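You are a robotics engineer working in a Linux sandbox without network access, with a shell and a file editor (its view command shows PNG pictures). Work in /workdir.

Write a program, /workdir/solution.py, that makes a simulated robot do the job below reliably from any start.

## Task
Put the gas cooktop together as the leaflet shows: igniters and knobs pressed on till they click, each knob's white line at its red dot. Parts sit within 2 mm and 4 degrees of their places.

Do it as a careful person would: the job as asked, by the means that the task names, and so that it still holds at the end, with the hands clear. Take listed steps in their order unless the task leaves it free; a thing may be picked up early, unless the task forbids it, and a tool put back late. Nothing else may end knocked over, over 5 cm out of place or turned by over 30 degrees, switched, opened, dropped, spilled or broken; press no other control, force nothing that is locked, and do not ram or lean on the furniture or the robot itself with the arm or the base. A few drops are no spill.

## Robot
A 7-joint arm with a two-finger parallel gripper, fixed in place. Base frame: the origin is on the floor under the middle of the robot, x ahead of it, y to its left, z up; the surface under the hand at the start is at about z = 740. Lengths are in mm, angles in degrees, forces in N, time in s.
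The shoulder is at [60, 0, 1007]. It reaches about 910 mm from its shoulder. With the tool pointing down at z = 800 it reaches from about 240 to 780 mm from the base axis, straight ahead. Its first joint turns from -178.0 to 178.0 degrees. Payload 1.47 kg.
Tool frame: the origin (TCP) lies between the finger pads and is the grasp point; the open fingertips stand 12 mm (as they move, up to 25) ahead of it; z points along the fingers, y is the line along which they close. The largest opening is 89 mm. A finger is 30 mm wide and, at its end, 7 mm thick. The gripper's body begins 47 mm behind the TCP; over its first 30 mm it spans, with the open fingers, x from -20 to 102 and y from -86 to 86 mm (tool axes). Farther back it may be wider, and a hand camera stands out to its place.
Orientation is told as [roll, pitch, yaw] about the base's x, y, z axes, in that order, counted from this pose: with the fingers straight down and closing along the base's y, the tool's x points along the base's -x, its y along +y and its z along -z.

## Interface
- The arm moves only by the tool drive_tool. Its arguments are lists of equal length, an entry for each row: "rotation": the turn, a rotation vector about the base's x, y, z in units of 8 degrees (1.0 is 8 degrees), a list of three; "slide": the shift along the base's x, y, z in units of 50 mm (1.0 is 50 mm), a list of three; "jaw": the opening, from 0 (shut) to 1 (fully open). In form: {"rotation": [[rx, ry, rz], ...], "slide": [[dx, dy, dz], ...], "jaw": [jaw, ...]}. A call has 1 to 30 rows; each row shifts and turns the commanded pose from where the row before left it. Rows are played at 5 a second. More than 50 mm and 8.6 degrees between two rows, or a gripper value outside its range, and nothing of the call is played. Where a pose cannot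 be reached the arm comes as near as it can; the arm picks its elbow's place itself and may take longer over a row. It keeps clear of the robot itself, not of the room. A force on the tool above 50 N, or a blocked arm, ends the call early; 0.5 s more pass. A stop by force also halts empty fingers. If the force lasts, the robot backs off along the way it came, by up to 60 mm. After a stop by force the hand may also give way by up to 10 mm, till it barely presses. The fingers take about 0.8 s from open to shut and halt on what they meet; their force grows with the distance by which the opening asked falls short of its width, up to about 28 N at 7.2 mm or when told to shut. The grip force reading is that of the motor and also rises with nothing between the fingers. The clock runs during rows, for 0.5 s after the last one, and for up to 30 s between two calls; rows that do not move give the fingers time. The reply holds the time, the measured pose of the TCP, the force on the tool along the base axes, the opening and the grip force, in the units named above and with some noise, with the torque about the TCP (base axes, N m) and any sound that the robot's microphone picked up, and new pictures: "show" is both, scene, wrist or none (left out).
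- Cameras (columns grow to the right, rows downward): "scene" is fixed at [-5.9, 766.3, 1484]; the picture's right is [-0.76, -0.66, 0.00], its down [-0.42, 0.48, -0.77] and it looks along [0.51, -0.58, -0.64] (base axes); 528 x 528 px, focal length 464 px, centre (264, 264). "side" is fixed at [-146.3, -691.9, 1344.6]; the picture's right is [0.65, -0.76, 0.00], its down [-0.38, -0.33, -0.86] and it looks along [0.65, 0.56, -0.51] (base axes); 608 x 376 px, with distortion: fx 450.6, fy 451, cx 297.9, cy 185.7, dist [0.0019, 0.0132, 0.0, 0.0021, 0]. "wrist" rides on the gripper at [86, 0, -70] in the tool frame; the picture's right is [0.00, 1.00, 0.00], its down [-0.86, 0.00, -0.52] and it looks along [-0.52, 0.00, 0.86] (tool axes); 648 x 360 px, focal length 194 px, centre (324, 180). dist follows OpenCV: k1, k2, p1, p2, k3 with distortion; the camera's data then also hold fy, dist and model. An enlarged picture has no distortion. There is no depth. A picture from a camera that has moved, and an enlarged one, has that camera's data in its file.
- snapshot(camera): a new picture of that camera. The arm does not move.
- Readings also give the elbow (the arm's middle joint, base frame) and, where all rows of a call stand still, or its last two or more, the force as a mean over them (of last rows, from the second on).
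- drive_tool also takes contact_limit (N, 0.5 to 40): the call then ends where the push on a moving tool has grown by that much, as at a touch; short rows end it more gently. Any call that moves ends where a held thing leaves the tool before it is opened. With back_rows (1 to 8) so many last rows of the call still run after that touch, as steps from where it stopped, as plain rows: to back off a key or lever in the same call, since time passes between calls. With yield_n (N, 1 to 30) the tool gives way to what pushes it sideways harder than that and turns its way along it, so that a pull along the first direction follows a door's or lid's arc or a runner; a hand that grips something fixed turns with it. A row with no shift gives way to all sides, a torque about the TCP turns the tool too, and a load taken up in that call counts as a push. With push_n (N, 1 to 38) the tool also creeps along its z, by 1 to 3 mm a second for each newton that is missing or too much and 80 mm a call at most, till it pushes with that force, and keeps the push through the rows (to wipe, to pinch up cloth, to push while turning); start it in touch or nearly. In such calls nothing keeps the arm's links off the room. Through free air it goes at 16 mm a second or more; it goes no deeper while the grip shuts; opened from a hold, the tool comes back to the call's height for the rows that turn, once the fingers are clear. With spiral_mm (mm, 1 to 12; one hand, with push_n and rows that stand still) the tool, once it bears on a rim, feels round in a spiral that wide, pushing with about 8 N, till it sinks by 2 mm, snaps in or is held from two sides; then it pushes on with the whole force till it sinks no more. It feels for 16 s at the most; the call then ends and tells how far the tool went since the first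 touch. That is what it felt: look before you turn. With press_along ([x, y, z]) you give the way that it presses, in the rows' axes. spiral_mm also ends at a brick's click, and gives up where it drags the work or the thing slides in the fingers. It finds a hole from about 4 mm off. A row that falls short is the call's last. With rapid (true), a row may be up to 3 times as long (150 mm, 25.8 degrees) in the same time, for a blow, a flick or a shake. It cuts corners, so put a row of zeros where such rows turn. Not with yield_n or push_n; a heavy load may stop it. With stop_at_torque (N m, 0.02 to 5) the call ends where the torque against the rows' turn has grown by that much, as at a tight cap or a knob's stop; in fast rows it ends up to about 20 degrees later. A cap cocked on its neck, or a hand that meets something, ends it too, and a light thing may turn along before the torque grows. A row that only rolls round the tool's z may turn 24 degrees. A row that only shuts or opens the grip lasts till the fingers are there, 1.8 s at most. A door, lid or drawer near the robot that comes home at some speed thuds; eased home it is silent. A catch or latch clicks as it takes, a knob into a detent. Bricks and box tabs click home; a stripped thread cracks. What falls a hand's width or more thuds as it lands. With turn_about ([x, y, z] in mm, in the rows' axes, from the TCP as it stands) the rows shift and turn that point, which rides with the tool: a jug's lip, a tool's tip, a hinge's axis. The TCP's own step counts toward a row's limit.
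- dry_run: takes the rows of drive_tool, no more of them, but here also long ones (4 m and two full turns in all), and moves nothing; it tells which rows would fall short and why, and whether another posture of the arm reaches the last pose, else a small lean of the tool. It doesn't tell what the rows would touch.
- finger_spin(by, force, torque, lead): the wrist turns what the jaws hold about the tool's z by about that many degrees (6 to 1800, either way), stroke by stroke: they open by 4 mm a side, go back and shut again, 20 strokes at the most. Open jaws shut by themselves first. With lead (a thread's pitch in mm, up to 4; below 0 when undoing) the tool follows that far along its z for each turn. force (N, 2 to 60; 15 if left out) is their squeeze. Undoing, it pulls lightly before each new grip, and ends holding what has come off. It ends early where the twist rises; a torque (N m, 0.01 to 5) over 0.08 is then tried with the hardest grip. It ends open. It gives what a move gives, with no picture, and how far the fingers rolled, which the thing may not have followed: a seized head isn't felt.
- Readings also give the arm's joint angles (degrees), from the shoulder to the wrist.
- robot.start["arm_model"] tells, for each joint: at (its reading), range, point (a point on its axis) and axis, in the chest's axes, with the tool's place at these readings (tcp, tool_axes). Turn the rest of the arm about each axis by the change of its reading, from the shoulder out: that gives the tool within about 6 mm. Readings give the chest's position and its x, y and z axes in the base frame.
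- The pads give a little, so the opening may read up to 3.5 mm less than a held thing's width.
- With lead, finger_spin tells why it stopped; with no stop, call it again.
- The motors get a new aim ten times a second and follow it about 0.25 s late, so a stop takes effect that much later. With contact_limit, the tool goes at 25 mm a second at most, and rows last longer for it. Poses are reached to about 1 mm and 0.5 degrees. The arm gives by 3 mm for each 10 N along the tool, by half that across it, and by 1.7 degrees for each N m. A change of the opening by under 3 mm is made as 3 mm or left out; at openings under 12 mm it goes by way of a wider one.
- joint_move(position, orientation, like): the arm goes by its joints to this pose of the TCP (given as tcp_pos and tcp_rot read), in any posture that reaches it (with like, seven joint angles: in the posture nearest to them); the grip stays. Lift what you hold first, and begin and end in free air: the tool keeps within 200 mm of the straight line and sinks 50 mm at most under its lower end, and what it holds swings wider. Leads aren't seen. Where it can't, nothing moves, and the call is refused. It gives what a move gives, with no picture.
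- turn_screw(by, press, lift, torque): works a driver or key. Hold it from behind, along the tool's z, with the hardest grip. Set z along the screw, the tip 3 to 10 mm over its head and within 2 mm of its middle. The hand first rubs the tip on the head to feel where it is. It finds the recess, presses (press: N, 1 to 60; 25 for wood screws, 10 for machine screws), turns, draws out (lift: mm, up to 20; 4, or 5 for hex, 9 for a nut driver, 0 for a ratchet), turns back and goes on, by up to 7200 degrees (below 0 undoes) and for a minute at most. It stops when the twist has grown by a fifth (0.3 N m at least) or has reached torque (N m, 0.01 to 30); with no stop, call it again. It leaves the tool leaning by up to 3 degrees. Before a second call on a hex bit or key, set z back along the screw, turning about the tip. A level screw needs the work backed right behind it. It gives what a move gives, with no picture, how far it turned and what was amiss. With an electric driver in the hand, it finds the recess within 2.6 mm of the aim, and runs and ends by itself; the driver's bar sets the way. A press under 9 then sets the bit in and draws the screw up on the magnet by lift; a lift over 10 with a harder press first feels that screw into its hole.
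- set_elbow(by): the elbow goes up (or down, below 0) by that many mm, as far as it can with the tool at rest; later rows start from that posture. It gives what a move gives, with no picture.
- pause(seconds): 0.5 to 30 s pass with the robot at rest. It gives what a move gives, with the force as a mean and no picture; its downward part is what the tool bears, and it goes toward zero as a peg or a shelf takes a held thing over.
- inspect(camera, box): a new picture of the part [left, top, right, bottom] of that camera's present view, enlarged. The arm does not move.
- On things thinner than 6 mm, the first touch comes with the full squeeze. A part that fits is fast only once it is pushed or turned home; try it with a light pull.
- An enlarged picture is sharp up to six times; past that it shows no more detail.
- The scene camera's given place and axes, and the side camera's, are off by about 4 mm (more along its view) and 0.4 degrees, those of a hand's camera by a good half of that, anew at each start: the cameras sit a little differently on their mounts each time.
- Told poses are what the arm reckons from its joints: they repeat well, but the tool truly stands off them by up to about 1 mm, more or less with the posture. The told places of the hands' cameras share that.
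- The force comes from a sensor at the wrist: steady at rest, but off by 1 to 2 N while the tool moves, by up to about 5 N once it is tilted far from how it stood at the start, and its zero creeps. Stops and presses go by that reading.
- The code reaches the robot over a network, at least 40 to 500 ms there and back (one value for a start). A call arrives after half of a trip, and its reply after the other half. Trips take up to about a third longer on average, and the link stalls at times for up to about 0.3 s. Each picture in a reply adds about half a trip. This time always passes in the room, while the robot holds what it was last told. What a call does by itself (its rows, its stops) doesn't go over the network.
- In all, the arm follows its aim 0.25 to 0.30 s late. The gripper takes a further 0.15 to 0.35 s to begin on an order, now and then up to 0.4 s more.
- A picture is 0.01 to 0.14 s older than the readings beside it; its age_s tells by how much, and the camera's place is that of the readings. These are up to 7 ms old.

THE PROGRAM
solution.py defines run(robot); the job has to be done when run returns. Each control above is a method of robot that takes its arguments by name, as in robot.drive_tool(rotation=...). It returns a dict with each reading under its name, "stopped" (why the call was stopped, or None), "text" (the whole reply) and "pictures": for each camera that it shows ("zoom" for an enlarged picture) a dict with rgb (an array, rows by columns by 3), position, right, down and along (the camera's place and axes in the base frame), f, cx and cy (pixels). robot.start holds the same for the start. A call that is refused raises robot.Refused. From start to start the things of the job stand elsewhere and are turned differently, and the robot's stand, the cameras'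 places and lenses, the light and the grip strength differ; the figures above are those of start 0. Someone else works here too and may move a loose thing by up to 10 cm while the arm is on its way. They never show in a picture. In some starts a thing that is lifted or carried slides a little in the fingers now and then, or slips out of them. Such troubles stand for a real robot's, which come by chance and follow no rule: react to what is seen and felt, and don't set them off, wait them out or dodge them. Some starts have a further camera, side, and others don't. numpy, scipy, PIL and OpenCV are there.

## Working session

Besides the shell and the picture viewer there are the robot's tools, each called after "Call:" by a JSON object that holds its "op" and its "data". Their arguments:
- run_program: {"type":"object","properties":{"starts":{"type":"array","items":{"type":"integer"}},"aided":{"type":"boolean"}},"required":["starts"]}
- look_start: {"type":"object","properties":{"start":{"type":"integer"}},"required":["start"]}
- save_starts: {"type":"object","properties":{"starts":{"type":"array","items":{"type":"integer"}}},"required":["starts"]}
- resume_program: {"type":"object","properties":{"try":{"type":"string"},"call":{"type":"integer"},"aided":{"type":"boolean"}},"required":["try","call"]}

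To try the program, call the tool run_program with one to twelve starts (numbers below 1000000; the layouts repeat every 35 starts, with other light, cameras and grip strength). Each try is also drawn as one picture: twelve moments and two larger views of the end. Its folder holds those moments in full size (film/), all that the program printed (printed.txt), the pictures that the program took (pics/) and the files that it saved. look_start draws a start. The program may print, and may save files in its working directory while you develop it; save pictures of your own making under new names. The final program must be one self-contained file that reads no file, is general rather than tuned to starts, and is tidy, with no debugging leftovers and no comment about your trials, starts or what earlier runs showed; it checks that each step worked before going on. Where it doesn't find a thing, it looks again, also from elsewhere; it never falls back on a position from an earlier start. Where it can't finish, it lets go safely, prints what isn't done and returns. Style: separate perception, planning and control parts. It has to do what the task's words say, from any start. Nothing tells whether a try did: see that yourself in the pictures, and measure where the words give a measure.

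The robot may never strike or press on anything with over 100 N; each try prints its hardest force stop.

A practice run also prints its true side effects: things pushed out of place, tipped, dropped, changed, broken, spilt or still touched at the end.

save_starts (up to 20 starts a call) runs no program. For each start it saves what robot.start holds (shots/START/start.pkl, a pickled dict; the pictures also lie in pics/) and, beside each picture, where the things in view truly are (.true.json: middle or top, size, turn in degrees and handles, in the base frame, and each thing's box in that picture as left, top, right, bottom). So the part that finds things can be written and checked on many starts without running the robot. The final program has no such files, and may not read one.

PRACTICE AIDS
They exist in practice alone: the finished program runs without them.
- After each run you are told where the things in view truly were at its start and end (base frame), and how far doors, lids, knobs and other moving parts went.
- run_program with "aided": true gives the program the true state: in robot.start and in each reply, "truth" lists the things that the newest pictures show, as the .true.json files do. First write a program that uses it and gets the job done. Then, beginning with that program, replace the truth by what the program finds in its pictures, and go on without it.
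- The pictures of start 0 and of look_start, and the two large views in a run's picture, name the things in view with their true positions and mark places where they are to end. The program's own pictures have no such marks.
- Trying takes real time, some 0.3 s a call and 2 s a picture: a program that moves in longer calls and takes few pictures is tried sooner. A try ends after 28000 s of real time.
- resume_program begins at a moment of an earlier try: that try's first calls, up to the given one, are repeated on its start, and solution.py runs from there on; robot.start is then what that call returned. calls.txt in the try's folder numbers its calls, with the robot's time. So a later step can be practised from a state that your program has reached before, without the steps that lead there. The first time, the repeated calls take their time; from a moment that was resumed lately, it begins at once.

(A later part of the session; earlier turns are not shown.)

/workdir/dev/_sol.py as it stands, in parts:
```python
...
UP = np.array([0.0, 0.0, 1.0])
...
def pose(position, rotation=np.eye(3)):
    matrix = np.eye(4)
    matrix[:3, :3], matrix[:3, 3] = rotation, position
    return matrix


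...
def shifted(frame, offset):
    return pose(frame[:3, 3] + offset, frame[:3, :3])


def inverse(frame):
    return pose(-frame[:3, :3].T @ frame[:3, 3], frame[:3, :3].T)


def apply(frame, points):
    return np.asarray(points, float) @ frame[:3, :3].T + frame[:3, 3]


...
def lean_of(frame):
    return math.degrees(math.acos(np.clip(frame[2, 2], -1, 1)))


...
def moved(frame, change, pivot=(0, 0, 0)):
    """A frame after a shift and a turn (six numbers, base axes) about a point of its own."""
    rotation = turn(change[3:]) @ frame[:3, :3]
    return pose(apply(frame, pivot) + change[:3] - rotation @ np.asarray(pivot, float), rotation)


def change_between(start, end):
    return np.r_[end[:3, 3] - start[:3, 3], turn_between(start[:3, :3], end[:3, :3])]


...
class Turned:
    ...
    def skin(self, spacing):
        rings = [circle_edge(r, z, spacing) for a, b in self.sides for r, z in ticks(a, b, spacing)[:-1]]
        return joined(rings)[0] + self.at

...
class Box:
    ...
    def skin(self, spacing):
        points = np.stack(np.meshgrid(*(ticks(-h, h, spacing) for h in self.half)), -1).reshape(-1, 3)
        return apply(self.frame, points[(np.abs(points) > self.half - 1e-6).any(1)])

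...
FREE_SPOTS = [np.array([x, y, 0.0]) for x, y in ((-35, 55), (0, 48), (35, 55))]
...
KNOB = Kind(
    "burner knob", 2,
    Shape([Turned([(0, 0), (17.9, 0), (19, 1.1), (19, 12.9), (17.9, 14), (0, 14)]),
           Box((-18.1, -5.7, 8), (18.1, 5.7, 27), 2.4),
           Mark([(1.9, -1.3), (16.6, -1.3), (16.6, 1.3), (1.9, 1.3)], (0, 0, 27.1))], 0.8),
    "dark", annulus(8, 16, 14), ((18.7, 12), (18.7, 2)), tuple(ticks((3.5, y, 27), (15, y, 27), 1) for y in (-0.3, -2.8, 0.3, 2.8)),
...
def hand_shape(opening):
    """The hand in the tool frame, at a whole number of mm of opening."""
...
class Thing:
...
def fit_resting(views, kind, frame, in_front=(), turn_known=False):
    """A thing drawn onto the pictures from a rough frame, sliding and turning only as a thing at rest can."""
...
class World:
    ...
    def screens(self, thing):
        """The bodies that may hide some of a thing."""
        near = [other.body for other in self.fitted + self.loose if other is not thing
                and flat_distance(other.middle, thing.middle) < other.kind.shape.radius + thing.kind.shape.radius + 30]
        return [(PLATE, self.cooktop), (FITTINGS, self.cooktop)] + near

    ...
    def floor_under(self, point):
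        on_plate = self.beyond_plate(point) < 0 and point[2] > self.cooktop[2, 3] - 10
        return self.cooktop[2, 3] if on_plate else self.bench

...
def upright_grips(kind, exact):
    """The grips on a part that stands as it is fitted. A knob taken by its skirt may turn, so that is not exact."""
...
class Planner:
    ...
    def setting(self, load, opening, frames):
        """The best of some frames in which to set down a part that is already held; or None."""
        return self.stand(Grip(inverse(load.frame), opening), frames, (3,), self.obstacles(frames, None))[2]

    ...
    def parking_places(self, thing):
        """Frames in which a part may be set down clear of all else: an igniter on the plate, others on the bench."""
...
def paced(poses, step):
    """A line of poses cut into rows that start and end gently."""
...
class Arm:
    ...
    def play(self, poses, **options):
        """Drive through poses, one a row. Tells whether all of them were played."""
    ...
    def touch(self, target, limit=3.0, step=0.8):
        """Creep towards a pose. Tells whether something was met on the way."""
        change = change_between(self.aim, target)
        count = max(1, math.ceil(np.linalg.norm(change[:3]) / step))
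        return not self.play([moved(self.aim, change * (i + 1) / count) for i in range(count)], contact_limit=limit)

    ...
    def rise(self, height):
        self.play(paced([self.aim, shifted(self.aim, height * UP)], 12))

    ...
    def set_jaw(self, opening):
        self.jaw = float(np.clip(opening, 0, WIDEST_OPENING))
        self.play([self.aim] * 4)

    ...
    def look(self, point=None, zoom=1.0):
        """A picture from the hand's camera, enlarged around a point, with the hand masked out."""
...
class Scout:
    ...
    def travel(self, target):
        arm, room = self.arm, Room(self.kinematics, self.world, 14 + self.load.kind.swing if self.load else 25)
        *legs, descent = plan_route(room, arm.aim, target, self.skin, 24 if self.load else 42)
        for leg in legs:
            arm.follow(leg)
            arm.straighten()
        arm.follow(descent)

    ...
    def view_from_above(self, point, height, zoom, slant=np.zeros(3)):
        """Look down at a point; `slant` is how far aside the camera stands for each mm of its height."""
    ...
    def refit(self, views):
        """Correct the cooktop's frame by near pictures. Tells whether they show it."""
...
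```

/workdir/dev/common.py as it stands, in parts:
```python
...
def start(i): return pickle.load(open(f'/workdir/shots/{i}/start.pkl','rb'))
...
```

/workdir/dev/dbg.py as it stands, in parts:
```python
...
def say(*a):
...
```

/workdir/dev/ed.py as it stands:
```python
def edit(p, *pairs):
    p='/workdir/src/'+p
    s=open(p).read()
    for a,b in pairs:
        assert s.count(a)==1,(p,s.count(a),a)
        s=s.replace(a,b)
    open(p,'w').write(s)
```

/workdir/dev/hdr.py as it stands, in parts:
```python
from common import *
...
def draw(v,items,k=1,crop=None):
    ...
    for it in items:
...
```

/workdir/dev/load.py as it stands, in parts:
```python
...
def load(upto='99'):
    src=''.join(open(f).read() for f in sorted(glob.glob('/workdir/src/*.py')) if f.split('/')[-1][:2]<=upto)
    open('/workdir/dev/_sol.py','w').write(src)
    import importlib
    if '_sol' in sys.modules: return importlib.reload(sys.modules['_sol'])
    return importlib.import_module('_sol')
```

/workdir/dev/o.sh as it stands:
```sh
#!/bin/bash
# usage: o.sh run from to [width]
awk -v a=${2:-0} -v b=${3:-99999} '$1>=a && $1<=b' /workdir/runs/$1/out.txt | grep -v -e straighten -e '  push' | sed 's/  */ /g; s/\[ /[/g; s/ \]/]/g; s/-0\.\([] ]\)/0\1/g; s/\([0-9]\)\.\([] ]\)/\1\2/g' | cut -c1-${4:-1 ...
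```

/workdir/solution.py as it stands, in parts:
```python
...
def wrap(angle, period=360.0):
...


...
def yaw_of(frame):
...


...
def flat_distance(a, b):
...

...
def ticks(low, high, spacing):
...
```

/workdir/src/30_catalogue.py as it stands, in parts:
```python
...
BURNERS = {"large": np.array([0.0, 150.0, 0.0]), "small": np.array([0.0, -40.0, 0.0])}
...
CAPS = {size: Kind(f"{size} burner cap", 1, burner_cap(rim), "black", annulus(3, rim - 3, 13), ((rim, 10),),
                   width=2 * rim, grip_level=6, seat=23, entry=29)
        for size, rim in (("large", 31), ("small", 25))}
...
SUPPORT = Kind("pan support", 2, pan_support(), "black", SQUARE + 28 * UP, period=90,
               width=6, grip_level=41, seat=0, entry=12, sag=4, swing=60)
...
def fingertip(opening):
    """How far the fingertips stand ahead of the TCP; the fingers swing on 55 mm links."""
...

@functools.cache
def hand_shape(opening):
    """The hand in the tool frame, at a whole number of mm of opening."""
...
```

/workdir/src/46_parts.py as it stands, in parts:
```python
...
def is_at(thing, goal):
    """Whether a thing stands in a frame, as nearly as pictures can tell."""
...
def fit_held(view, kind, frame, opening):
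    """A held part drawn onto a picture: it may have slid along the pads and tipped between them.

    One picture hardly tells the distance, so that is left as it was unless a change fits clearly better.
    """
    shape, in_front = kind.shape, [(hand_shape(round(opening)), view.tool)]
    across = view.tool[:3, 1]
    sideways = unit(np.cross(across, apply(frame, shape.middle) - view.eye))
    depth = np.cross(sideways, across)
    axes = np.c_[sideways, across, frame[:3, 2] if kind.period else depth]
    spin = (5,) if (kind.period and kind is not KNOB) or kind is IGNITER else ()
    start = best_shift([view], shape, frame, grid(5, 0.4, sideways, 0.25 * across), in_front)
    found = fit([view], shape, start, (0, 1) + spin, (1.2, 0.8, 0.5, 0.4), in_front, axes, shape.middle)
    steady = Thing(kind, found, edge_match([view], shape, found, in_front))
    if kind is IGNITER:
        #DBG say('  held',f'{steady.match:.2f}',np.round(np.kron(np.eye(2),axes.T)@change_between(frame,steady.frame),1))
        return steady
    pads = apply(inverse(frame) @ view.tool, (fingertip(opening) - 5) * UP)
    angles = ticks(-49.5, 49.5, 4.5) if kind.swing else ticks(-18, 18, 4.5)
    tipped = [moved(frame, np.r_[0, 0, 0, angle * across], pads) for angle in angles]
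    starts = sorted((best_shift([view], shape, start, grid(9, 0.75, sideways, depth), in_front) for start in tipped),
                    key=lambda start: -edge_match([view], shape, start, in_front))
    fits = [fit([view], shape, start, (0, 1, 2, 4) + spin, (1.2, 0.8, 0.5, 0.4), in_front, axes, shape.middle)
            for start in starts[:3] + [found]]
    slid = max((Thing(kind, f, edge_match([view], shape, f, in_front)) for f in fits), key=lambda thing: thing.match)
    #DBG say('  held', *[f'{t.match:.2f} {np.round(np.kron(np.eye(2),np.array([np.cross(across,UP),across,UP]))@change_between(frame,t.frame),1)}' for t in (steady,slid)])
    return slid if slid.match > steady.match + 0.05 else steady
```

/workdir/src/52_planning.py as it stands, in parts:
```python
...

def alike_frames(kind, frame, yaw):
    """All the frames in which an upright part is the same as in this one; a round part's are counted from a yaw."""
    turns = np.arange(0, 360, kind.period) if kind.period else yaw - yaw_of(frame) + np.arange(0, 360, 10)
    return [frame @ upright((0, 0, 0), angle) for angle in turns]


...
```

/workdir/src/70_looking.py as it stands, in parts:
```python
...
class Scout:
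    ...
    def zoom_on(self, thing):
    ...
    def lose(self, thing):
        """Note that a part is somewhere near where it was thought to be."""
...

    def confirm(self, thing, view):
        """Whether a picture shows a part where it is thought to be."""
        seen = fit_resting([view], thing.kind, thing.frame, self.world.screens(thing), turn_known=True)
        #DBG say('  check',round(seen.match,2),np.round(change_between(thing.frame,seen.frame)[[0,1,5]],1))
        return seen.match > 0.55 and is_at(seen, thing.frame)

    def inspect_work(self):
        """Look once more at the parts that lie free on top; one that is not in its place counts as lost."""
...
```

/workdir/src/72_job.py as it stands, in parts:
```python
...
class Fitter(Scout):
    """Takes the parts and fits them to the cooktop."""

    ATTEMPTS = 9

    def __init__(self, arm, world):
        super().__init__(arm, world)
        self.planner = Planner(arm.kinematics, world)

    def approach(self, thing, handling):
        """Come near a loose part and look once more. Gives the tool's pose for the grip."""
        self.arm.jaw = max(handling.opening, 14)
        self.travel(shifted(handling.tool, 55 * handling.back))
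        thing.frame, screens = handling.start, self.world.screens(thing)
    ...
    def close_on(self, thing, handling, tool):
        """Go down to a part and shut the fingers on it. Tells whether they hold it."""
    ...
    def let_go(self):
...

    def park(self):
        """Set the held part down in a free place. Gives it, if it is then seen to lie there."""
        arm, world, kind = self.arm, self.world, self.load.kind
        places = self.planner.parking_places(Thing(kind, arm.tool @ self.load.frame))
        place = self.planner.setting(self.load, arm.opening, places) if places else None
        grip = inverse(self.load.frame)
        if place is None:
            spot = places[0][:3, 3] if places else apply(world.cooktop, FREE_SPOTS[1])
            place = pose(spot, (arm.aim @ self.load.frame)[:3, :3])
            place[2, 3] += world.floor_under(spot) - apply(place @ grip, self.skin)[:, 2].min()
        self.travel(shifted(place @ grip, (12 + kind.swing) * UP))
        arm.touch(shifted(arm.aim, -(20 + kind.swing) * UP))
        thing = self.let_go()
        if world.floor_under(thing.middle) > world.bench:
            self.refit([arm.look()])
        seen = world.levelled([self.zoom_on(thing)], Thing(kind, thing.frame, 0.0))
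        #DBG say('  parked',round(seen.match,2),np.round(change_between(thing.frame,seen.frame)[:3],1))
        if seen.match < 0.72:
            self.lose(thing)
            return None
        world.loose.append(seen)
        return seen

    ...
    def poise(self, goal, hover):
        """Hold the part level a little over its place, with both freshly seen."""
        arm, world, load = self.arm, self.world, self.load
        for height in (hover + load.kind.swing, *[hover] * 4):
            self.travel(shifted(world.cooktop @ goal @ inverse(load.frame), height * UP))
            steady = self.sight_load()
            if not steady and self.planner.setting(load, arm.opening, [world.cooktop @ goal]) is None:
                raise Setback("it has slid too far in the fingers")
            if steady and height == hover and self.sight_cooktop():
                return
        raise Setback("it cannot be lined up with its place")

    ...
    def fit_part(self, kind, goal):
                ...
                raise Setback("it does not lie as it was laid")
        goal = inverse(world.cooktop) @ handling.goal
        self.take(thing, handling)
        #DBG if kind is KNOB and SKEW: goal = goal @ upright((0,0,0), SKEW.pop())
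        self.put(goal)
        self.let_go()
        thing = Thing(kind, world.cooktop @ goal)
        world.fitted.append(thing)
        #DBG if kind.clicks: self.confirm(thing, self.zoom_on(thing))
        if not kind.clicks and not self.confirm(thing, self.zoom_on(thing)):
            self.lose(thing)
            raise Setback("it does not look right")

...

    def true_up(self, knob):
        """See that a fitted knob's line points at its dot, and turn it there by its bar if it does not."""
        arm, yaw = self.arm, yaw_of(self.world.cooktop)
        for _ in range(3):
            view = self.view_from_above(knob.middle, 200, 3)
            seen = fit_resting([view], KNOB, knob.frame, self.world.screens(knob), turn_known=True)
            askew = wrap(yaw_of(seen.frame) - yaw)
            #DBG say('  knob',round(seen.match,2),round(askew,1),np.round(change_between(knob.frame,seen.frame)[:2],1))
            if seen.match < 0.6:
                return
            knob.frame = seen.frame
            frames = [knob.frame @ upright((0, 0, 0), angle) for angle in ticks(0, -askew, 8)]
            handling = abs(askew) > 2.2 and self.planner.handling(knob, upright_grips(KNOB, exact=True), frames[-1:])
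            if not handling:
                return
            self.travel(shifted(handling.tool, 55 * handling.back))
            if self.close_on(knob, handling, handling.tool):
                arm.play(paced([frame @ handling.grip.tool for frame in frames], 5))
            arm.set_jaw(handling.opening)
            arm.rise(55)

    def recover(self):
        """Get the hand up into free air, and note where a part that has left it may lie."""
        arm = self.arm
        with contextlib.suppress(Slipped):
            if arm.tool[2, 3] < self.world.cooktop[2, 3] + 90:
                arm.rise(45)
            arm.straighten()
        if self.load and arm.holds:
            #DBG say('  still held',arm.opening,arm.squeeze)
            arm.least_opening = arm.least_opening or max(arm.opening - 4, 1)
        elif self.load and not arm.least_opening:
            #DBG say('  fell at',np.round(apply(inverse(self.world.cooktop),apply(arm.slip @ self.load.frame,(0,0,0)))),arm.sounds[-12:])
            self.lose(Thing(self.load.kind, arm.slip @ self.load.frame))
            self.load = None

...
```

```bash
cd /workdir/dev; cat > /tmp/e.py <<'EOF'
import sys; sys.path.insert(0,'/workdir/dev')
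from ed import edit
s=open('/workdir/src/72_job.py').read()
old_park=s[s.index("    def park(self):"):s.index("        thing = self.let_go()\n        if world.floor_under")]
old_true=s[s.index("    def true_up(self, knob):"):s.index("    def recover(self):")]
edit('72_job.py',
(old_park,'''    def set_down(self):
        """Lower the held part onto a free place. One that dangles lands on its low end and then pivots between the pads."""
        arm, world, kind = self.arm, self.world, self.load.kind
        held = Thing(kind, arm.aim @ self.load.frame)
        dangles = kind.swing and lean_of(held.frame) > self.MOST_TIP
        stages = levelling(self.load.frame, arm.aim, arm.opening) if dangles else [self.load.frame]
        places = self.planner.parking_places(held)
        place = self.planner.setting(Thing(kind, stages[-1]), arm.opening, places) if places else None
        if place is None:
            spot = places[0][:3, 3] if places else apply(world.cooktop, FREE_SPOTS[1])
            place = pose(spot, (arm.aim @ stages[-1])[:3, :3])
            points = np.r_[apply(place, kind.shape.skin), apply(place @ inverse(stages[-1]), hand_shape(round(arm.opening)).skin)]
            place[2, 3] += world.floor_under(spot) - points[:, 2].min()
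        tool = place @ inverse(stages[-1])
        low_end = kind.shape.skin[apply(tool @ stages[0], kind.shape.skin)[:, 2].argmin()]
        way = [shifted(tool, apply(place, low_end) - apply(tool @ stage, low_end) - UP) for stage in stages]
        self.travel(shifted(way[0], (13 + kind.swing) * UP))
        arm.touch(shifted(arm.aim, -(20 + kind.swing) * UP))
        #DBG say('  landed',np.round(change_between(way[0],arm.tool)[:3],1))
        if dangles:
            arm.play(paced([arm.aim, *way[1:]], 3), contact_limit=20)
            #DBG say('  flat',np.round(change_between(way[-1],arm.tool)[:3],1),arm.force); arm.look()
            self.load.frame = stages[-1]

    def park(self):
        """Set the held part down in a free place. Gives it, if it is then seen to lie there."""
        arm, world, kind = self.arm, self.world, self.load.kind
        self.set_down()
'''),
("    ATTEMPTS = 9\n","    ATTEMPTS = 9\n    MOST_TIP = 10.0\n"),
("""            if not steady and self.planner.setting(load, arm.opening, [world.cooktop @ goal]) is None:
                raise""","""            if not steady and (lean_of(arm.tool @ load.frame) > self.MOST_TIP
                               or self.planner.setting(load, arm.opening, [world.cooktop @ goal]) is None):
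                raise"""),
(old_true,'''    def nudge(self, thing, change):
        """Grip a fitted part and shift or turn it a little, without lifting it. Tells whether there was a grip."""
        frames = [moved(thing.frame, share * change) for share in np.linspace(0, 1, 13)]
        handling = self.planner.handling(thing, upright_grips(thing.kind, exact=True), frames[-1:])
        if handling is None:
            return False
        self.travel(shifted(handling.tool, 55 * handling.back))
        if self.close_on(thing, handling, handling.tool):
            self.arm.play(paced([frame @ inverse(thing.frame) @ handling.tool for frame in frames], 5))
        self.arm.set_jaw(handling.opening)
        self.arm.rise(55)
        return True

    def true_up(self, thing, at):
        """See that a fitted knob's line points at its dot, or that a cap is centred, and make it so if it is not."""
        world = self.world
        for _ in range(3):
            view = self.view_from_above(thing.middle, *((200, 3) if thing.kind is KNOB else (260, 2)))
            if not (thing.kind is KNOB or self.refit([view])):
                return
            seen = fit_resting([view], thing.kind, thing.frame, world.screens(thing), turn_known=True)
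            change = change_between(seen.frame, world.cooktop @ pose(at)) * (
                [0, 0, 0, 0, 0, 1] if thing.kind is KNOB else [1, 1, 0, 0, 0, 0])
            #DBG say('  true',thing.kind.name,round(seen.match,2),np.round(change[[0,1,5]],1))
            if seen.match < 0.6 or (np.hypot(*change[:2]) < 1.5 and abs(change[5]) < 2.2):
                return
            thing.frame = seen.frame
            if not self.nudge(thing, change):
                return

'''))
EOF
python /tmp/e.py; sed -n '/def assemble/,/^def run/p' ../src/72_job.py
```

```text
def assemble(fitter):
    """Fit the parts in the leaflet's order, and go back to those that a last look finds amiss."""
    world = fitter.world
    for _ in range(4):
        try:
            if not world.loose:
                fitter.survey()
            for kind, at in steps_left(world):
                fitter.install(kind, at)
            for knob in [thing for thing in world.fitted if thing.kind is KNOB]:
                fitter.true_up(knob)
            fitter.inspect_work()
            if not steps_left(world):
                return
        except Setback as trouble:
            print(f"looking around: {trouble}")
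            #DBG say('SETBACK looking',trouble)
            fitter.recover()


def run(robot):
```

```bash
cd /workdir/dev; cat > /tmp/e.py <<'EOF'
import sys; sys.path.insert(0,'/workdir/dev')
from ed import edit
s=open('/workdir/src/72_job.py').read()
old=s[s.index("    def nudge(self, thing, change):"):s.index("    def recover(self):")]
l=open('/workdir/src/70_looking.py').read()
edit('70_looking.py',(l[l.index("    def confirm(self, thing, view):"):],'''    def sight_fitted(self, thing, view):
        """A fitted part as a picture shows it, if that is in its place; or else None. A knob may be turned."""
        seen = fit_resting([view], thing.kind, thing.frame, self.world.screens(thing), turn_known=True)
        #DBG say('  check',round(seen.match,2),np.round(change_between(thing.frame,seen.frame)[[0,1,5]],1))
        return seen if seen.match > 0.55 and (thing.kind is KNOB or is_at(seen, thing.frame)) else None


'''))
edit('72_job.py',
(old,'''    def nudge(self, thing, start, change):
        """Grip a fitted part that stands in a frame, and shift or turn it a little without lifting it."""
        arm, frames = self.arm, [moved(start, share * change) for share in np.linspace(0, 1, 13)]
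        nominal, thing.frame = thing.frame, start
        handling = self.planner.handling(thing, upright_grips(thing.kind, exact=True), frames[-1:])
        thing.frame = nominal
        if handling:
            self.travel(shifted(handling.tool, 55 * handling.back))
            if self.close_on(thing, handling, handling.tool):
                arm.play(paced([frame @ inverse(start) @ handling.tool for frame in frames], 5))
            arm.set_jaw(handling.opening)
            arm.rise(55)

    def review_knob(self, knob):
        """See that a knob's line points at its dot, and turn it there if it does not."""
        for _ in range(3):
            seen = self.sight_fitted(knob, self.view_from_above(knob.middle, 200, 3))
            askew = seen and wrap(yaw_of(knob.frame) - yaw_of(seen.frame))
            if not seen or abs(askew) < 2.2:
                return
            self.nudge(knob, seen.frame, np.r_[0, 0, 0, askew * UP])

    def review_burner(self, at):
        """See that a burner's cap and pan support are still in their places, and centre the cap if it was pushed aside."""
        world = self.world
        for last in (False, True):
            point = apply(world.cooktop, at)
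            view, nudged = self.view_from_above(point, 260, 2), False
            self.refit([view])
            for thing in [thing for thing in world.fitted if thing.kind in (SUPPORT, *CAPS.values())
                          and flat_distance(thing.middle, point) < 20]:
                seen = self.sight_fitted(thing, view)
                if not seen:
                    self.lose(thing)
                elif thing.kind is not SUPPORT and flat_distance(seen.middle, thing.middle) > 1.5 and not last:
                    self.nudge(thing, seen.frame, np.r_[(thing.middle - seen.middle)[:2], 0, 0, 0, 0])
                    nudged = True
            if not nudged:
                return

'''),
("""        #DBG if kind.clicks: self.confirm(thing, self.zoom_on(thing))
        if not kind.clicks and not self.confirm(thing, self.zoom_on(thing)):
""","""        #DBG if kind.clicks: self.sight_fitted(thing, self.zoom_on(thing))
        if not kind.clicks and not self.sight_fitted(thing, self.zoom_on(thing)):
"""),
("""            for knob in [thing for thing in world.fitted if thing.kind is KNOB]:
                fitter.true_up(knob)
            fitter.inspect_work()
""","""            for at in BURNERS.values():
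                fitter.review_burner(at)
            for knob in [thing for thing in world.fitted if thing.kind is KNOB]:
                fitter.review_knob(knob)
"""))
edit('52_planning.py',
("def alike_frames(kind, frame, yaw):",'''def levelling(frame, tool, opening):
    """The frames in the tool through which a part that hangs aslant pivots between the pads till it is level."""
    up, axis = tool[2, :3], frame[:3, 2]
    angle = math.degrees(math.atan2(np.cross(axis, up)[1], axis @ up))
    pads = apply(inverse(frame), between_pads(opening))
    return [moved(frame, np.array([0, 0, 0, 0, step, 0]), pads) for step in ticks(0, angle, 5)]


def alike_frames(kind, frame, yaw):'''))
edit('30_catalogue.py',
("@functools.cache\ndef hand_shape",'''def between_pads(opening):
    """The point of the tool about which a held part tips."""
    return (fingertip(opening) - 5) * UP


@functools.cache\ndef hand_shape'''))
edit('46_parts.py',("(fingertip(opening) - 5) * UP)","between_pads(opening))"))
EOF
python /tmp/e.py; cd ..; ./build.sh; python -m pyflakes solution.py 2>&1 | head
```

```text
python3.13: No module named pyflakes
```

Call:
{"op": "run_program", "data": {"starts": [27]}}

```text
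start 27: the program ran to its end; ended at 1198 s after 579 calls; force stops 0; side effects: none; picture: runs/026_start27/film.png
truly, at the start (base frame, mm): large burner base middle [477.0, 381.0, 749.0], turned 24.0 degrees; large burner crown middle [400.0, 527.0, 749.0], turned 100.0 degrees; large burner cap middle [503.0, 530.0, 747.0], turned -92.0 degrees; pan support middle [766.0, 420.0, 766.0], turned 13.0 degrees; knob seal middle [341.0, -31.0, 744.0], turned 155.0 degrees; knob collar middle [360.0, -112.0, 745.0], turned 170.0 degrees; small burner base middle [465.0, -342.0, 749.0], turned -86.0 degrees; small burner crown middle [449.0, -462.0, 749.0], turned -154.0 degrees; small burner cap middle [362.0, -322.0, 747.0], turned 127.0 degrees; pan support middle [754.0, -347.0, 766.0], turned 60.0 degrees; knob seal middle [392.0, 44.0, 744.0], turned 84.0 degrees; knob collar middle [378.0, -234.0, 745.0], turned 8.0 degrees; igniter middle [391.0, 91.0, 744.0], turned -90.0 degrees; burner knob middle [343.0, 289.0, 753.0], turned -176.0 degrees; igniter middle [359.0, 168.0, 744.0], turned -175.0 degrees; burner knob middle [374.0, 220.0, 753.0], turned -154.0 degrees
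truly, at the end (base frame, mm): large burner base middle [570.0, 192.0, 788.0], turned -90.0 degrees; large burner crown middle [610.0, 288.0, 788.0], turned -122.0 degrees; large burner cap middle [572.0, 192.0, 798.0], turned -179.0 degrees; pan support middle [766.0, 420.0, 766.0], turned 13.0 degrees; knob seal middle [341.0, -31.0, 744.0], turned 155.0 degrees; knob collar middle [360.0, -112.0, 745.0], turned 170.0 degrees; small burner base middle [571.0, 2.0, 788.0], turned -90.0 degrees; small burner crown middle [571.0, 1.0, 799.0], turned -101.0 degrees; small burner cap middle [362.0, -322.0, 747.0], turned 127.0 degrees; pan support middle [754.0, -347.0, 766.0], turned 60.0 degrees; knob seal middle [392.0, 44.0, 744.0], turned 84.0 degrees; knob collar middle [378.0, -234.0, 745.0], turned 8.0 degrees; burner knob middle [343.0, 289.0, 753.0], turned -176.0 degrees; igniter middle [666.0, 149.0, 784.0], turned -10.0 degrees; burner knob middle [374.0, 220.0, 753.0], turned -154.0 degrees; gas cooktop middle [570.0, 42.0, 770.0], turned -90.0 degrees
large burner cap: it does not look right
large burner cap: it no longer shows where it lay
large burner cap: it has slid too far in the fingers
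large burner cap: it does not show in the fingers
large burner cap: the fingers did not get hold of it
large burner cap: it does not look right
large burner cap: it does not look right
large burner cap: the arm did not get where it was sent
large burner cap: the fingers did not get hold of it
Stopped: the large burner cap could not be fitted
Not fitted: large burner cap, small burner cap, knob seal, knob seal, knob collar, knob collar, burner knob, burner knob, pan support, pan support
```

```bash
cd /workdir; dev/o.sh 026_start27 50 345 150 | grep -v -e again -e "  stray" | cut -c1-140
```

```text
 51 SURVEY 17 [('igniter', 0.69)]
 58 take igniter [-211 126 -35] m 0.85 cost 7.0 open 41 w 29 at [21 -4 14] lean 0 roll 75 -3
 67 down True [0.6 0.3 -0.8]
 68 shut 28.7 27.7
 73 landed [0.1 -0.2 1]
 77 cooktop 0.88 2347 [-0.4 0 0 0]
 78 parked 0.89 [3.4 -1.1 0]
 78 take igniter [-31 55 4] m 0.89 cost 2.4 open 21 w 9 at [21 0 34] lean 60 roll 81 49
 85 down True [0 -0.7 0.1]
 86 shut 8.8 27.6
 91 held 0.70 [-0.6 0 0 0 0 -0.2]
 92 cooktop 0.77 1498 [0.4 -0.2 0.2 0]
 95 put True [0.1 -0.8 0.6]
 98 extra {'heard': 'snap'}
 98 pressed -0.3 [-5 -1 17] snap
103 check 0.75 [-0.2 0.3 0]
107 take igniter [-179 49 -35] m 0.78 cost 17.7 open 34 w 29 at [21 13 15] lean 0 roll -16 -11
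114 down True [0.8 -0.1 -0.2]
115 shut 28.7 27.8
118 landed [0.3 0.1 0.6]
122 cooktop 0.9 2496 [-0.1 0.1 -0.2 0]
123 parked 0.84 [3.4 1.2 0.2]
123 take igniter [-31 55 4] m 0.84 cost 2.6 open 21 w 9 at [21 0 34] lean 60 roll -103 58
130 down True [0.9 0.8 0.1]
131 shut 8.8 27.9
137 held 0.78 [0 1 0 0 0 2.5]
138 cooktop 0.82 1239 [-0.3 -0.3 -0.1 0]
141 put True [0.4 -0.2 4.6]
142 rub 1.8 [0.6 0.5] -2.4 [2.3 -1.3 -0.6]
144 put True [0.6 0.4 1.4]
147 extra {'heard': 'snap'}
147 pressed -0.5 [-6 -1 16] snap
152 check 0.77 [0 0 0]
156 take large burner base [-92 340 -30] m 0.87 cost 0.2 open 70 w 58 at [0 0 28] lean 0 roll 49 -43
164 down False [-0.3 0.3 0.8]
165 shut 57.7 27.7
172 held 0.85 [-0.2 0 -0.2 0 0 0.6] 0.85 [-0.4 -0.1 0 0 0 0.5]
173 cooktop 0.85 1359 [0.4 0.2 0.3 0]
176 put True [0.4 0.2 -0.9]
180 check 0.85 [0.6 0.1 -0.4]
185 take small burner base [-106 -383 -30] m 0.94 cost 0.0 open 58 w 46 at [0 0 30] lean 0 roll 21 -23
191 down False [-0.1 -0.2 0.9]
192 shut 45.5 27.4
196 held 0.81 [0.1 -0.1 0.1 0 0 0] 0.81 [0.5 0 -0.3 0 -0.2 0.1]
197 cooktop 0.9 1434 [-0.3 0.2 -0.1 0]
201 put True [0.2 0.3 -0.2]
205 check 0.86 [0.4 0.3 -0.1]
212 take large burner crown [-170 485 -31] m 0.85 cost 0.0 open 74 w 62 at [0 0 28] lean 0 roll 3 -1
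218 down False [0.7 -0.1 0.9]
219 shut 61.6 27.6
223 held 0.81 [0.5 -0.1 0.5 0 0 0] 0.80 [0.3 -0.1 0.5 0 0.3 0]
224 cooktop 0.86 1347 [0.3 -0.1 0 0]
226 put False [0.5 -0.5 -1]
231 check 0.84 [1.2 0.1 0]
237 take small burner crown [-122 -504 -31] m 0.85 cost 0.0 open 62 w 50 at [0 0 30] lean 0 roll 0 0
243 down False [0.2 0 0.7]
244 shut 50.0 27.5
249 held 0.83 [0.2 0 0.2 0 0 0] 0.83 [0.9 0 -0.4 0 -0.5 0]
250 cooktop 0.89 1270 [0 -0.2 -0.1 0.1]
252 put True [-0.2 -0.4 -0.5]
256 check 0.84 [0.2 -0.2 0]
262 take large burner cap [-65 488 -32] m 0.94 cost 0.0 open 74 w 62 at [0 0 27] lean 0 roll 0 0
268 down False [0.4 -0.3 0.7]
269 shut 61.6 27.5
273 held 0.80 [0.2 0 0.2 0 0 0] 0.80 [0.4 0 0 0 0 0]
274 cooktop 0.85 1340 [0.2 -0.1 0.1 0]
276 put False [0.6 -0.5 -2.3]
280 check 0.48 [3.5 1.8 0]
280 SETBACK large burner cap it does not look right
286 cooktop 0.83 2777 [-0.1 0.1 0.1 -0.1]
286 stray [([1.0, 149.0, 6.0], 1, 0.61, False), ([1.0, 149.0, 25.0], 5, 0.56, False), ([2.0, -19.0, 5.0], 3, 0.52, True)]
286 stray [([1.0, 147.0, 20.0], 16, 0.63, False), ([1.0, 148.0, 17.0], 4, 0.62, False), ([0.0, 148.0, 17.0], 17, 0.57, False)]
286 lead large burner cap [0 150 0] 250 (array([1.8, -17.8, 7]), 0, 0.49)
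286 take large burner cap [2 -18 7] m 0.49 cost 0.5 open 74 w 62 at [0 0 27] lean 0 roll -83 -1
290 SETBACK large burner cap it no longer shows where it lay
299 cooktop 0.87 3674 [-0.2 -0.2 0.2 0]
299 stray [([5.0, 141.0, 4.0], 4, 0.73, False), ([2.0, -20.0, 6.0], 1, 0.28, False), ([0.0, 154.0, 7.0], 1, 0.0, False)]
299 stray [([4.0, -25.0, 10.0], 25, 0.39, False), ([5.0, -26.0, 6.0], 30, 0.39, False), ([82.0, 56.0, -16.0], 52, 0.33, False)]
299 lead large burner cap [2 -18 0] 250 None
305 cooktop 0.94 4259 [0 -0.2 -0.4 0]
305 stray [([-207.0, -358.0, -31.0], 3, 0.73, False), ([-210.0, -158.0, -33.0], 2, 0.64, False), ([2.0, -19.0, 7.0], 2, 0.0, True)]
305 stray [([14.0, -69.0, -7.0], 42, 0.46, False), ([11.0, -59.0, 12.0], 43, 0.42, False), ([11.0, -60.0, 14.0], 53, 0.42, False)]
305 lead large burner cap [2 -17 0] 380 None
327 SURVEY 10 []
335 cooktop 0.88 3261 [0 0.5 0.3 0]
335 stray [([4.0, 144.0, 5.0], 6, 0.79, False), ([4.0, 145.0, 2.0], 5, 0.73, False), ([62.0, -0.0, 7.0], 0, 0.12, True)]
335 stray [([19.0, 118.0, 7.0], 42, 0.53, False), ([18.0, 115.0, 10.0], 51, 0.5, False), ([22.0, -50.0, 26.0], 56, 0.33, False)]
335 lead large burner cap [60 0 0] 250 None
```

```bash
cd /workdir/dev; export OMP_NUM_THREADS=1 OPENBLAS_NUM_THREADS=1; python sh.py 026_start27 231r 274r 280r 286r; grep -n "^22[3-9]\|^23[01]\|^27[4-9]" ../runs/026_start27/out.txt | cut -c1-150
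```

```text
75:223   held 0.81 [ 0.5 -0.1  0.5  0.   0.   0. ] 0.80 [ 0.3 -0.1  0.5 -0.   0.3 -0. ]
76:224   cooktop 0.86 1347 [ 0.3 -0.1 -0.  -0. ]
77:226   put False [ 0.5 -0.5 -1. ]
78:231   check 0.84 [1.2 0.1 0. ]
95:274   cooktop 0.85 1340 [ 0.2 -0.1  0.1  0. ]
96:276   put False [ 0.6 -0.5 -2.3]
```

View /tmp/a.png

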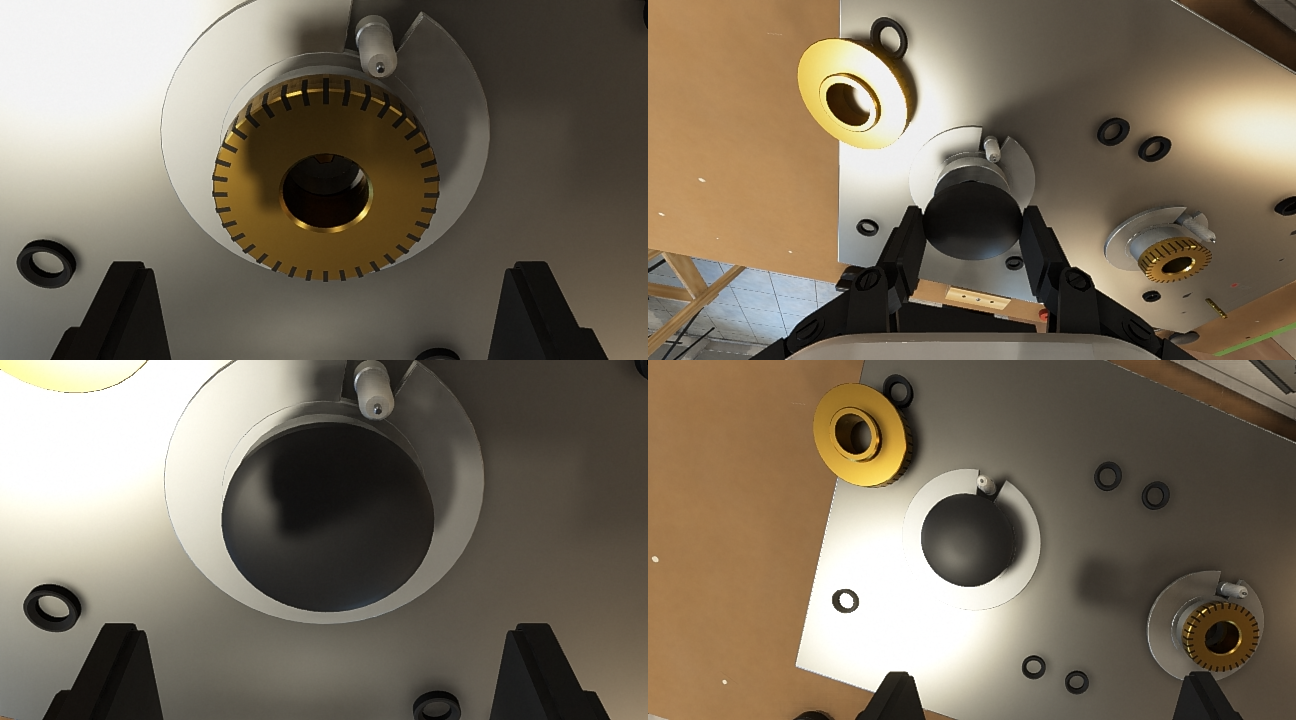

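```bash
cd /workdir/dev; export OMP_NUM_THREADS=1 OPENBLAS_NUM_THREADS=1; python sh.py 026_start27 | tr '|' '\n' | awk '$1>=225 && $1<=280' | tr '\n' '|'; echo; sed -n '226,275p' ../runs/026_start27/calls.txt | awk '{printf "%s %s %s|", $1,$2,substr($4,1,5)}'; echo; awk '$1>=226 && $1<=274' ../runs/026_start27/out.txt | cut -c1-200; python sh.py 026_start27 237r 250r 256r 262r
```

```text
 231 zoom_on<fit_part | 237 view_from_above<revisit | 240 zoom_on<approach | 249 zoom_on<sight_load | 250 sight_cooktop<poise | 256 zoom_on<fit_part | 262 view_from_above<revisit | 265 zoom_on<approach | 273 zoom_on<sight_load | 274 sight_cooktop<poise | 280 zoom_on<fit_part |
226 471.2 drive|227 472.8 drive|228 474.9 drive|229 477.2 drive|230 478.6 pause|231 479.1 inspe|232 482.3 drive|233 484.0 joint|234 486.9 drive|235 488.4 joint|236 489.8 pause|237 490.2 inspe|238 493.4 drive|239 494.8 pause|240 495.2 inspe|241 497.2 drive|242 500.9 drive|243 503.2 drive|244 505.5 drive|245 510.1 drive|246 513.7 drive|247 515.4 drive|248 516.8 pause|249 517.2 inspe|250 518.2 snaps|251 520.2 drive|252 525.0 drive|253 527.1 drive|254 529.4 drive|255 530.8 pause|256 531.2 inspe|257 534.9 drive|258 537.1 joint|259 538.5 joint|260 541.1 drive|261 542.4 pause|262 542.9 inspe|263 546.1 drive|264 547.5 pause|265 547.9 inspe|266 549.9 drive|267 553.6 drive|268 555.9 drive|269 558.0 drive|270 563.5 drive|271 565.1 drive|272 566.5 pause|273 566.9 inspe|274 567.8 snaps|275 569.8 drive|
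226   put False [ 0.5 -0.5 -1. ]
231   check 0.84 [1.2 0.1 0. ]
232     straighten [ 14.7  -4.8 -28.6 138.4  -4.   36.5   3. ] 1
234     straighten [-29.    8.1 -21.  125.7   5.6  27.7  -4. ] 1
237  take small burner crown [-122. -504.  -31.] m 0.85 cost 0.0 open 62 w 50 at [ 0.  0. 30.] lean 0 roll 0 0
240   again 0.86 [-0.3  0.4  0. ]
243   down False [ 0.2 -0.   0.7]
244   shut 50.0 27.5
249   held 0.83 [ 0.2 -0.   0.2  0.   0.   0. ] 0.83 [ 0.9 -0.  -0.4  0.  -0.5 -0. ]
250   cooktop 0.89 1270 [-0.  -0.2 -0.1  0.1]
252   put True [-0.2 -0.4 -0.5]
256   check 0.84 [ 0.2 -0.2  0. ]
257     straighten [ -5.1  10.1  34.  123.   -9.6  39.5  10. ] 2
262  take large burner cap [-65. 488. -32.] m 0.94 cost 0.0 open 74 w 62 at [ 0.  0. 27.] lean 0 roll 0 0
265   again 0.86 [-0.3  0.4  0. ]
268   down False [ 0.4 -0.3  0.7]
269   shut 61.6 27.5
273   held 0.80 [0.2 0.  0.2 0.  0.  0. ] 0.80 [ 0.4  0.  -0.  -0.   0.   0. ]
274   cooktop 0.85 1340 [ 0.2 -0.1  0.1  0. ]
```

View /tmp/a.png

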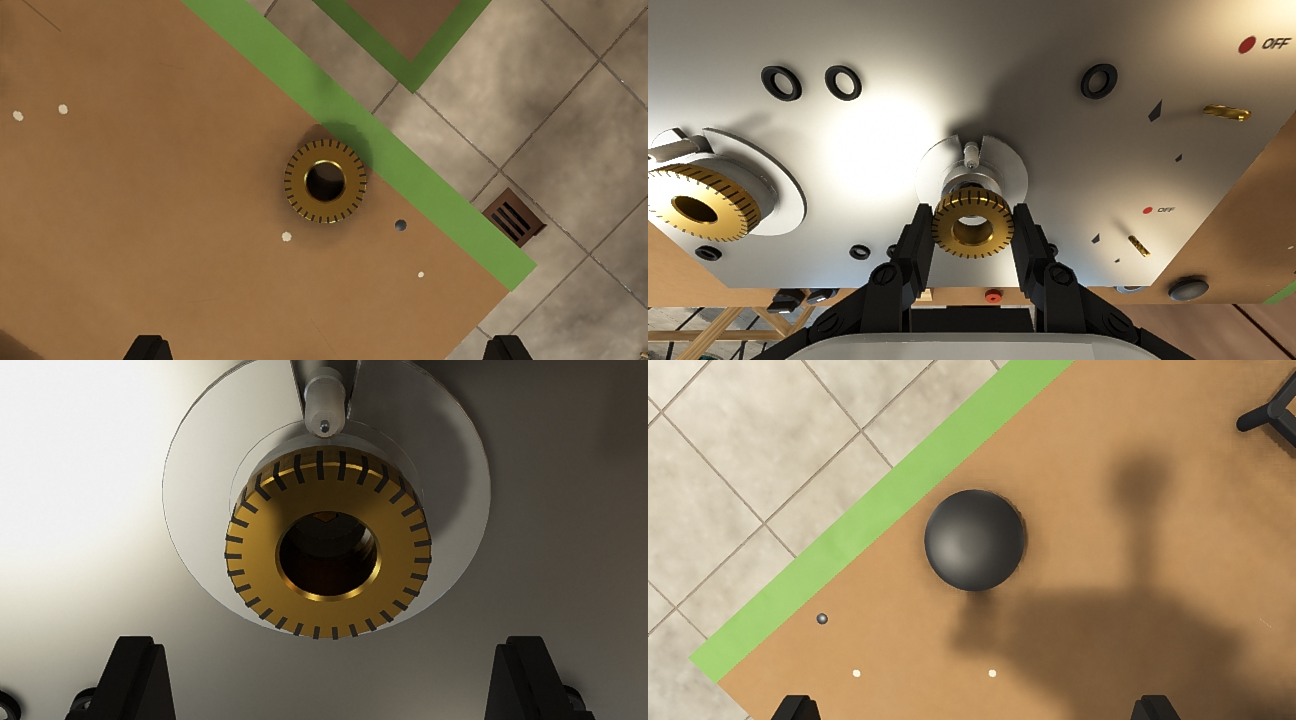

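```bash
cd /workdir; cat > solution.py <<'EOF'
def run(robot):
    for t in robot.start.get("truth", []):
        if "large" in str(t): print(t)
    robot.snapshot(camera="scene")
    print(robot.start["tcp_pos"], robot.start["tcp_rot"], robot.start["contact_force"], robot.start["stopped"], robot.start.get("heard"))
EOF
```

```text
(no output)
```

Call:
{"op": "resume_program", "data": {"try": "026_start27", "call": 269, "aided": true}}

```text
start 27: the program ran to its end; ended at 559 s after 1 calls; force stops 0; side effects: ck lid0 is still touched; picture: runs/027_start27/film.png
truly, at the start (base frame, mm): large burner base middle [477.0, 381.0, 749.0], turned 24.0 degrees; large burner crown middle [400.0, 527.0, 749.0], turned 100.0 degrees; large burner cap middle [503.0, 530.0, 747.0], turned -92.0 degrees; pan support middle [766.0, 420.0, 766.0], turned 13.0 degrees; knob seal middle [341.0, -31.0, 744.0], turned 155.0 degrees; knob collar middle [360.0, -112.0, 745.0], turned 170.0 degrees; small burner base middle [465.0, -342.0, 749.0], turned -86.0 degrees; small burner crown middle [449.0, -462.0, 749.0], turned -154.0 degrees; small burner cap middle [362.0, -322.0, 747.0], turned 127.0 degrees; pan support middle [754.0, -347.0, 766.0], turned 60.0 degrees; knob seal middle [392.0, 44.0, 744.0], turned 84.0 degrees; knob collar middle [378.0, -234.0, 745.0], turned 8.0 degrees; igniter middle [391.0, 91.0, 744.0], turned -90.0 degrees; burner knob middle [343.0, 289.0, 753.0], turned -176.0 degrees; igniter middle [359.0, 168.0, 744.0], turned -175.0 degrees; burner knob middle [374.0, 220.0, 753.0], turned -154.0 degrees
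truly, at the end (base frame, mm): large burner base middle [569.0, 192.0, 788.0], turned -90.0 degrees; large burner crown middle [609.0, 280.0, 790.0], turned -125.0 degrees; large burner cap middle [504.0, 530.0, 747.0], turned -92.0 degrees; pan support middle [766.0, 420.0, 766.0], turned 13.0 degrees; knob seal middle [341.0, -31.0, 744.0], turned 155.0 degrees; knob collar middle [360.0, -112.0, 745.0], turned 170.0 degrees; small burner base middle [571.0, 2.0, 788.0], turned -90.0 degrees; small burner crown middle [571.0, 1.0, 799.0], turned -104.0 degrees; small burner cap middle [362.0, -322.0, 747.0], turned 127.0 degrees; pan support middle [754.0, -347.0, 766.0], turned 60.0 degrees; knob seal middle [392.0, 44.0, 744.0], turned 84.0 degrees; knob collar middle [378.0, -234.0, 745.0], turned 8.0 degrees; burner knob middle [343.0, 289.0, 753.0], turned -176.0 degrees; igniter middle [610.0, 192.0, 795.0], turned 34.0 degrees; burner knob middle [374.0, 220.0, 753.0], turned -154.0 degrees
{'name': 'large burner base', 'centre': [569.0, 192.0, 788.0], 'size': [100.0, 100.0, 18.0], 'yaw': -90.0, 'tilt': 0, 'foot_top_z': [779.0, 797.0]}
{'name': 'large burner crown', 'centre': [609.0, 280.0, 790.0], 'size': [60.0, 60.0, 17.0], 'yaw': -125.0, 'tilt': 175, 'foot_top_z': [778.0, 802.0]}
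{'name': 'large burner cap', 'centre': [504.0, 530.0, 747.0], 'size': [62.0, 62.0, 14.0], 'yaw': -92.0, 'tilt': 0, 'foot_top_z': [740.0, 754.0]}
[503.9, 530.0, 767.6] [0.0, 0.0, -129.9] [0.1, -0.5, 0.4] None None
```

Call:
{"op": "resume_program", "data": {"try": "026_start27", "call": 257, "aided": true}}

```text
start 27: the program ran to its end; ended at 536 s after 1 calls; force stops 0; side effects: none; picture: runs/028_start27/film.png
truly, at the start (base frame, mm): large burner base middle [477.0, 381.0, 749.0], turned 24.0 degrees; large burner crown middle [400.0, 527.0, 749.0], turned 100.0 degrees; large burner cap middle [503.0, 530.0, 747.0], turned -92.0 degrees; pan support middle [766.0, 420.0, 766.0], turned 13.0 degrees; knob seal middle [341.0, -31.0, 744.0], turned 155.0 degrees; knob collar middle [360.0, -112.0, 745.0], turned 170.0 degrees; small burner base middle [465.0, -342.0, 749.0], turned -86.0 degrees; small burner crown middle [449.0, -462.0, 749.0], turned -154.0 degrees; small burner cap middle [362.0, -322.0, 747.0], turned 127.0 degrees; pan support middle [754.0, -347.0, 766.0], turned 60.0 degrees; knob seal middle [392.0, 44.0, 744.0], turned 84.0 degrees; knob collar middle [378.0, -234.0, 745.0], turned 8.0 degrees; igniter middle [391.0, 91.0, 744.0], turned -90.0 degrees; burner knob middle [343.0, 289.0, 753.0], turned -176.0 degrees; igniter middle [359.0, 168.0, 744.0], turned -175.0 degrees; burner knob middle [374.0, 220.0, 753.0], turned -154.0 degrees
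truly, at the end (base frame, mm): large burner base middle [569.0, 192.0, 788.0], turned -90.0 degrees; large burner crown middle [609.0, 280.0, 790.0], turned -125.0 degrees; large burner cap middle [503.0, 530.0, 747.0], turned -92.0 degrees; pan support middle [766.0, 420.0, 766.0], turned 13.0 degrees; knob seal middle [341.0, -31.0, 744.0], turned 155.0 degrees; knob collar middle [360.0, -112.0, 745.0], turned 170.0 degrees; small burner base middle [571.0, 2.0, 788.0], turned -90.0 degrees; small burner crown middle [571.0, 1.0, 799.0], turned -104.0 degrees; small burner cap middle [362.0, -322.0, 747.0], turned 127.0 degrees; pan support middle [754.0, -347.0, 766.0], turned 60.0 degrees; knob seal middle [392.0, 44.0, 744.0], turned 84.0 degrees; knob collar middle [378.0, -234.0, 745.0], turned 8.0 degrees; igniter middle [604.0, 2.0, 795.0], turned 98.0 degrees; burner knob middle [343.0, 289.0, 753.0], turned -176.0 degrees; igniter middle [610.0, 192.0, 795.0], turned 34.0 degrees; burner knob middle [374.0, 220.0, 753.0], turned -154.0 degrees
{'name': 'large burner base', 'centre': [569.0, 192.0, 788.0], 'size': [100.0, 100.0, 18.0], 'yaw': -90.0, 'tilt': 0, 'foot_top_z': [779.0, 797.0]}
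{'name': 'large burner crown', 'centre': [609.0, 280.0, 790.0], 'size': [60.0, 60.0, 17.0], 'yaw': -125.0, 'tilt': 175, 'foot_top_z': [778.0, 802.0]}
{'name': 'large burner cap', 'centre': [503.0, 530.0, 747.0], 'size': [62.0, 62.0, 14.0], 'yaw': -92.0, 'tilt': 0, 'foot_top_z': [740.0, 754.0]}
[517.6, 242.5, 889.1] [0.0, 9.5, -155.0] [0.1, -0.6, 0.3] None None
```

Call:
{"op": "resume_program", "data": {"try": "026_start27", "call": 256, "aided": true}}

```text
start 27: the program ran to its end; ended at 532 s after 1 calls; force stops 0; side effects: none; picture: runs/029_start27/film.png
truly, at the start (base frame, mm): large burner base middle [477.0, 381.0, 749.0], turned 24.0 degrees; large burner crown middle [400.0, 527.0, 749.0], turned 100.0 degrees; large burner cap middle [503.0, 530.0, 747.0], turned -92.0 degrees; pan support middle [766.0, 420.0, 766.0], turned 13.0 degrees; knob seal middle [341.0, -31.0, 744.0], turned 155.0 degrees; knob collar middle [360.0, -112.0, 745.0], turned 170.0 degrees; small burner base middle [465.0, -342.0, 749.0], turned -86.0 degrees; small burner crown middle [449.0, -462.0, 749.0], turned -154.0 degrees; small burner cap middle [362.0, -322.0, 747.0], turned 127.0 degrees; pan support middle [754.0, -347.0, 766.0], turned 60.0 degrees; knob seal middle [392.0, 44.0, 744.0], turned 84.0 degrees; knob collar middle [378.0, -234.0, 745.0], turned 8.0 degrees; igniter middle [391.0, 91.0, 744.0], turned -90.0 degrees; burner knob middle [343.0, 289.0, 753.0], turned -176.0 degrees; igniter middle [359.0, 168.0, 744.0], turned -175.0 degrees; burner knob middle [374.0, 220.0, 753.0], turned -154.0 degrees
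truly, at the end (base frame, mm): large burner base middle [569.0, 192.0, 788.0], turned -90.0 degrees; large burner crown middle [609.0, 280.0, 790.0], turned -125.0 degrees; large burner cap middle [503.0, 530.0, 747.0], turned -92.0 degrees; pan support middle [766.0, 420.0, 766.0], turned 13.0 degrees; knob seal middle [341.0, -31.0, 744.0], turned 155.0 degrees; knob collar middle [360.0, -112.0, 745.0], turned 170.0 degrees; small burner base middle [571.0, 2.0, 788.0], turned -90.0 degrees; small burner crown middle [571.0, 1.0, 799.0], turned -104.0 degrees; small burner cap middle [362.0, -322.0, 747.0], turned 127.0 degrees; pan support middle [754.0, -347.0, 766.0], turned 60.0 degrees; knob seal middle [392.0, 44.0, 744.0], turned 84.0 degrees; knob collar middle [378.0, -234.0, 745.0], turned 8.0 degrees; igniter middle [604.0, 2.0, 795.0], turned 98.0 degrees; burner knob middle [343.0, 289.0, 753.0], turned -176.0 degrees; igniter middle [610.0, 192.0, 795.0], turned 34.0 degrees; burner knob middle [374.0, 220.0, 753.0], turned -154.0 degrees
{'name': 'large burner base', 'centre': [569.0, 192.0, 788.0], 'size': [100.0, 100.0, 18.0], 'yaw': -90.0, 'tilt': 0, 'foot_top_z': [779.0, 797.0]}
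{'name': 'large burner crown', 'centre': [609.0, 280.0, 790.0], 'size': [60.0, 60.0, 17.0], 'yaw': -125.0, 'tilt': 175, 'foot_top_z': [778.0, 802.0]}
{'name': 'large burner cap', 'centre': [503.0, 530.0, 747.0], 'size': [62.0, 62.0, 14.0], 'yaw': -92.0, 'tilt': 0, 'foot_top_z': [740.0, 754.0]}
[569.5, 1.6, 876.0] [0.2, -0.1, 179.8] [0.2, -0.6, -0.2] None None
```

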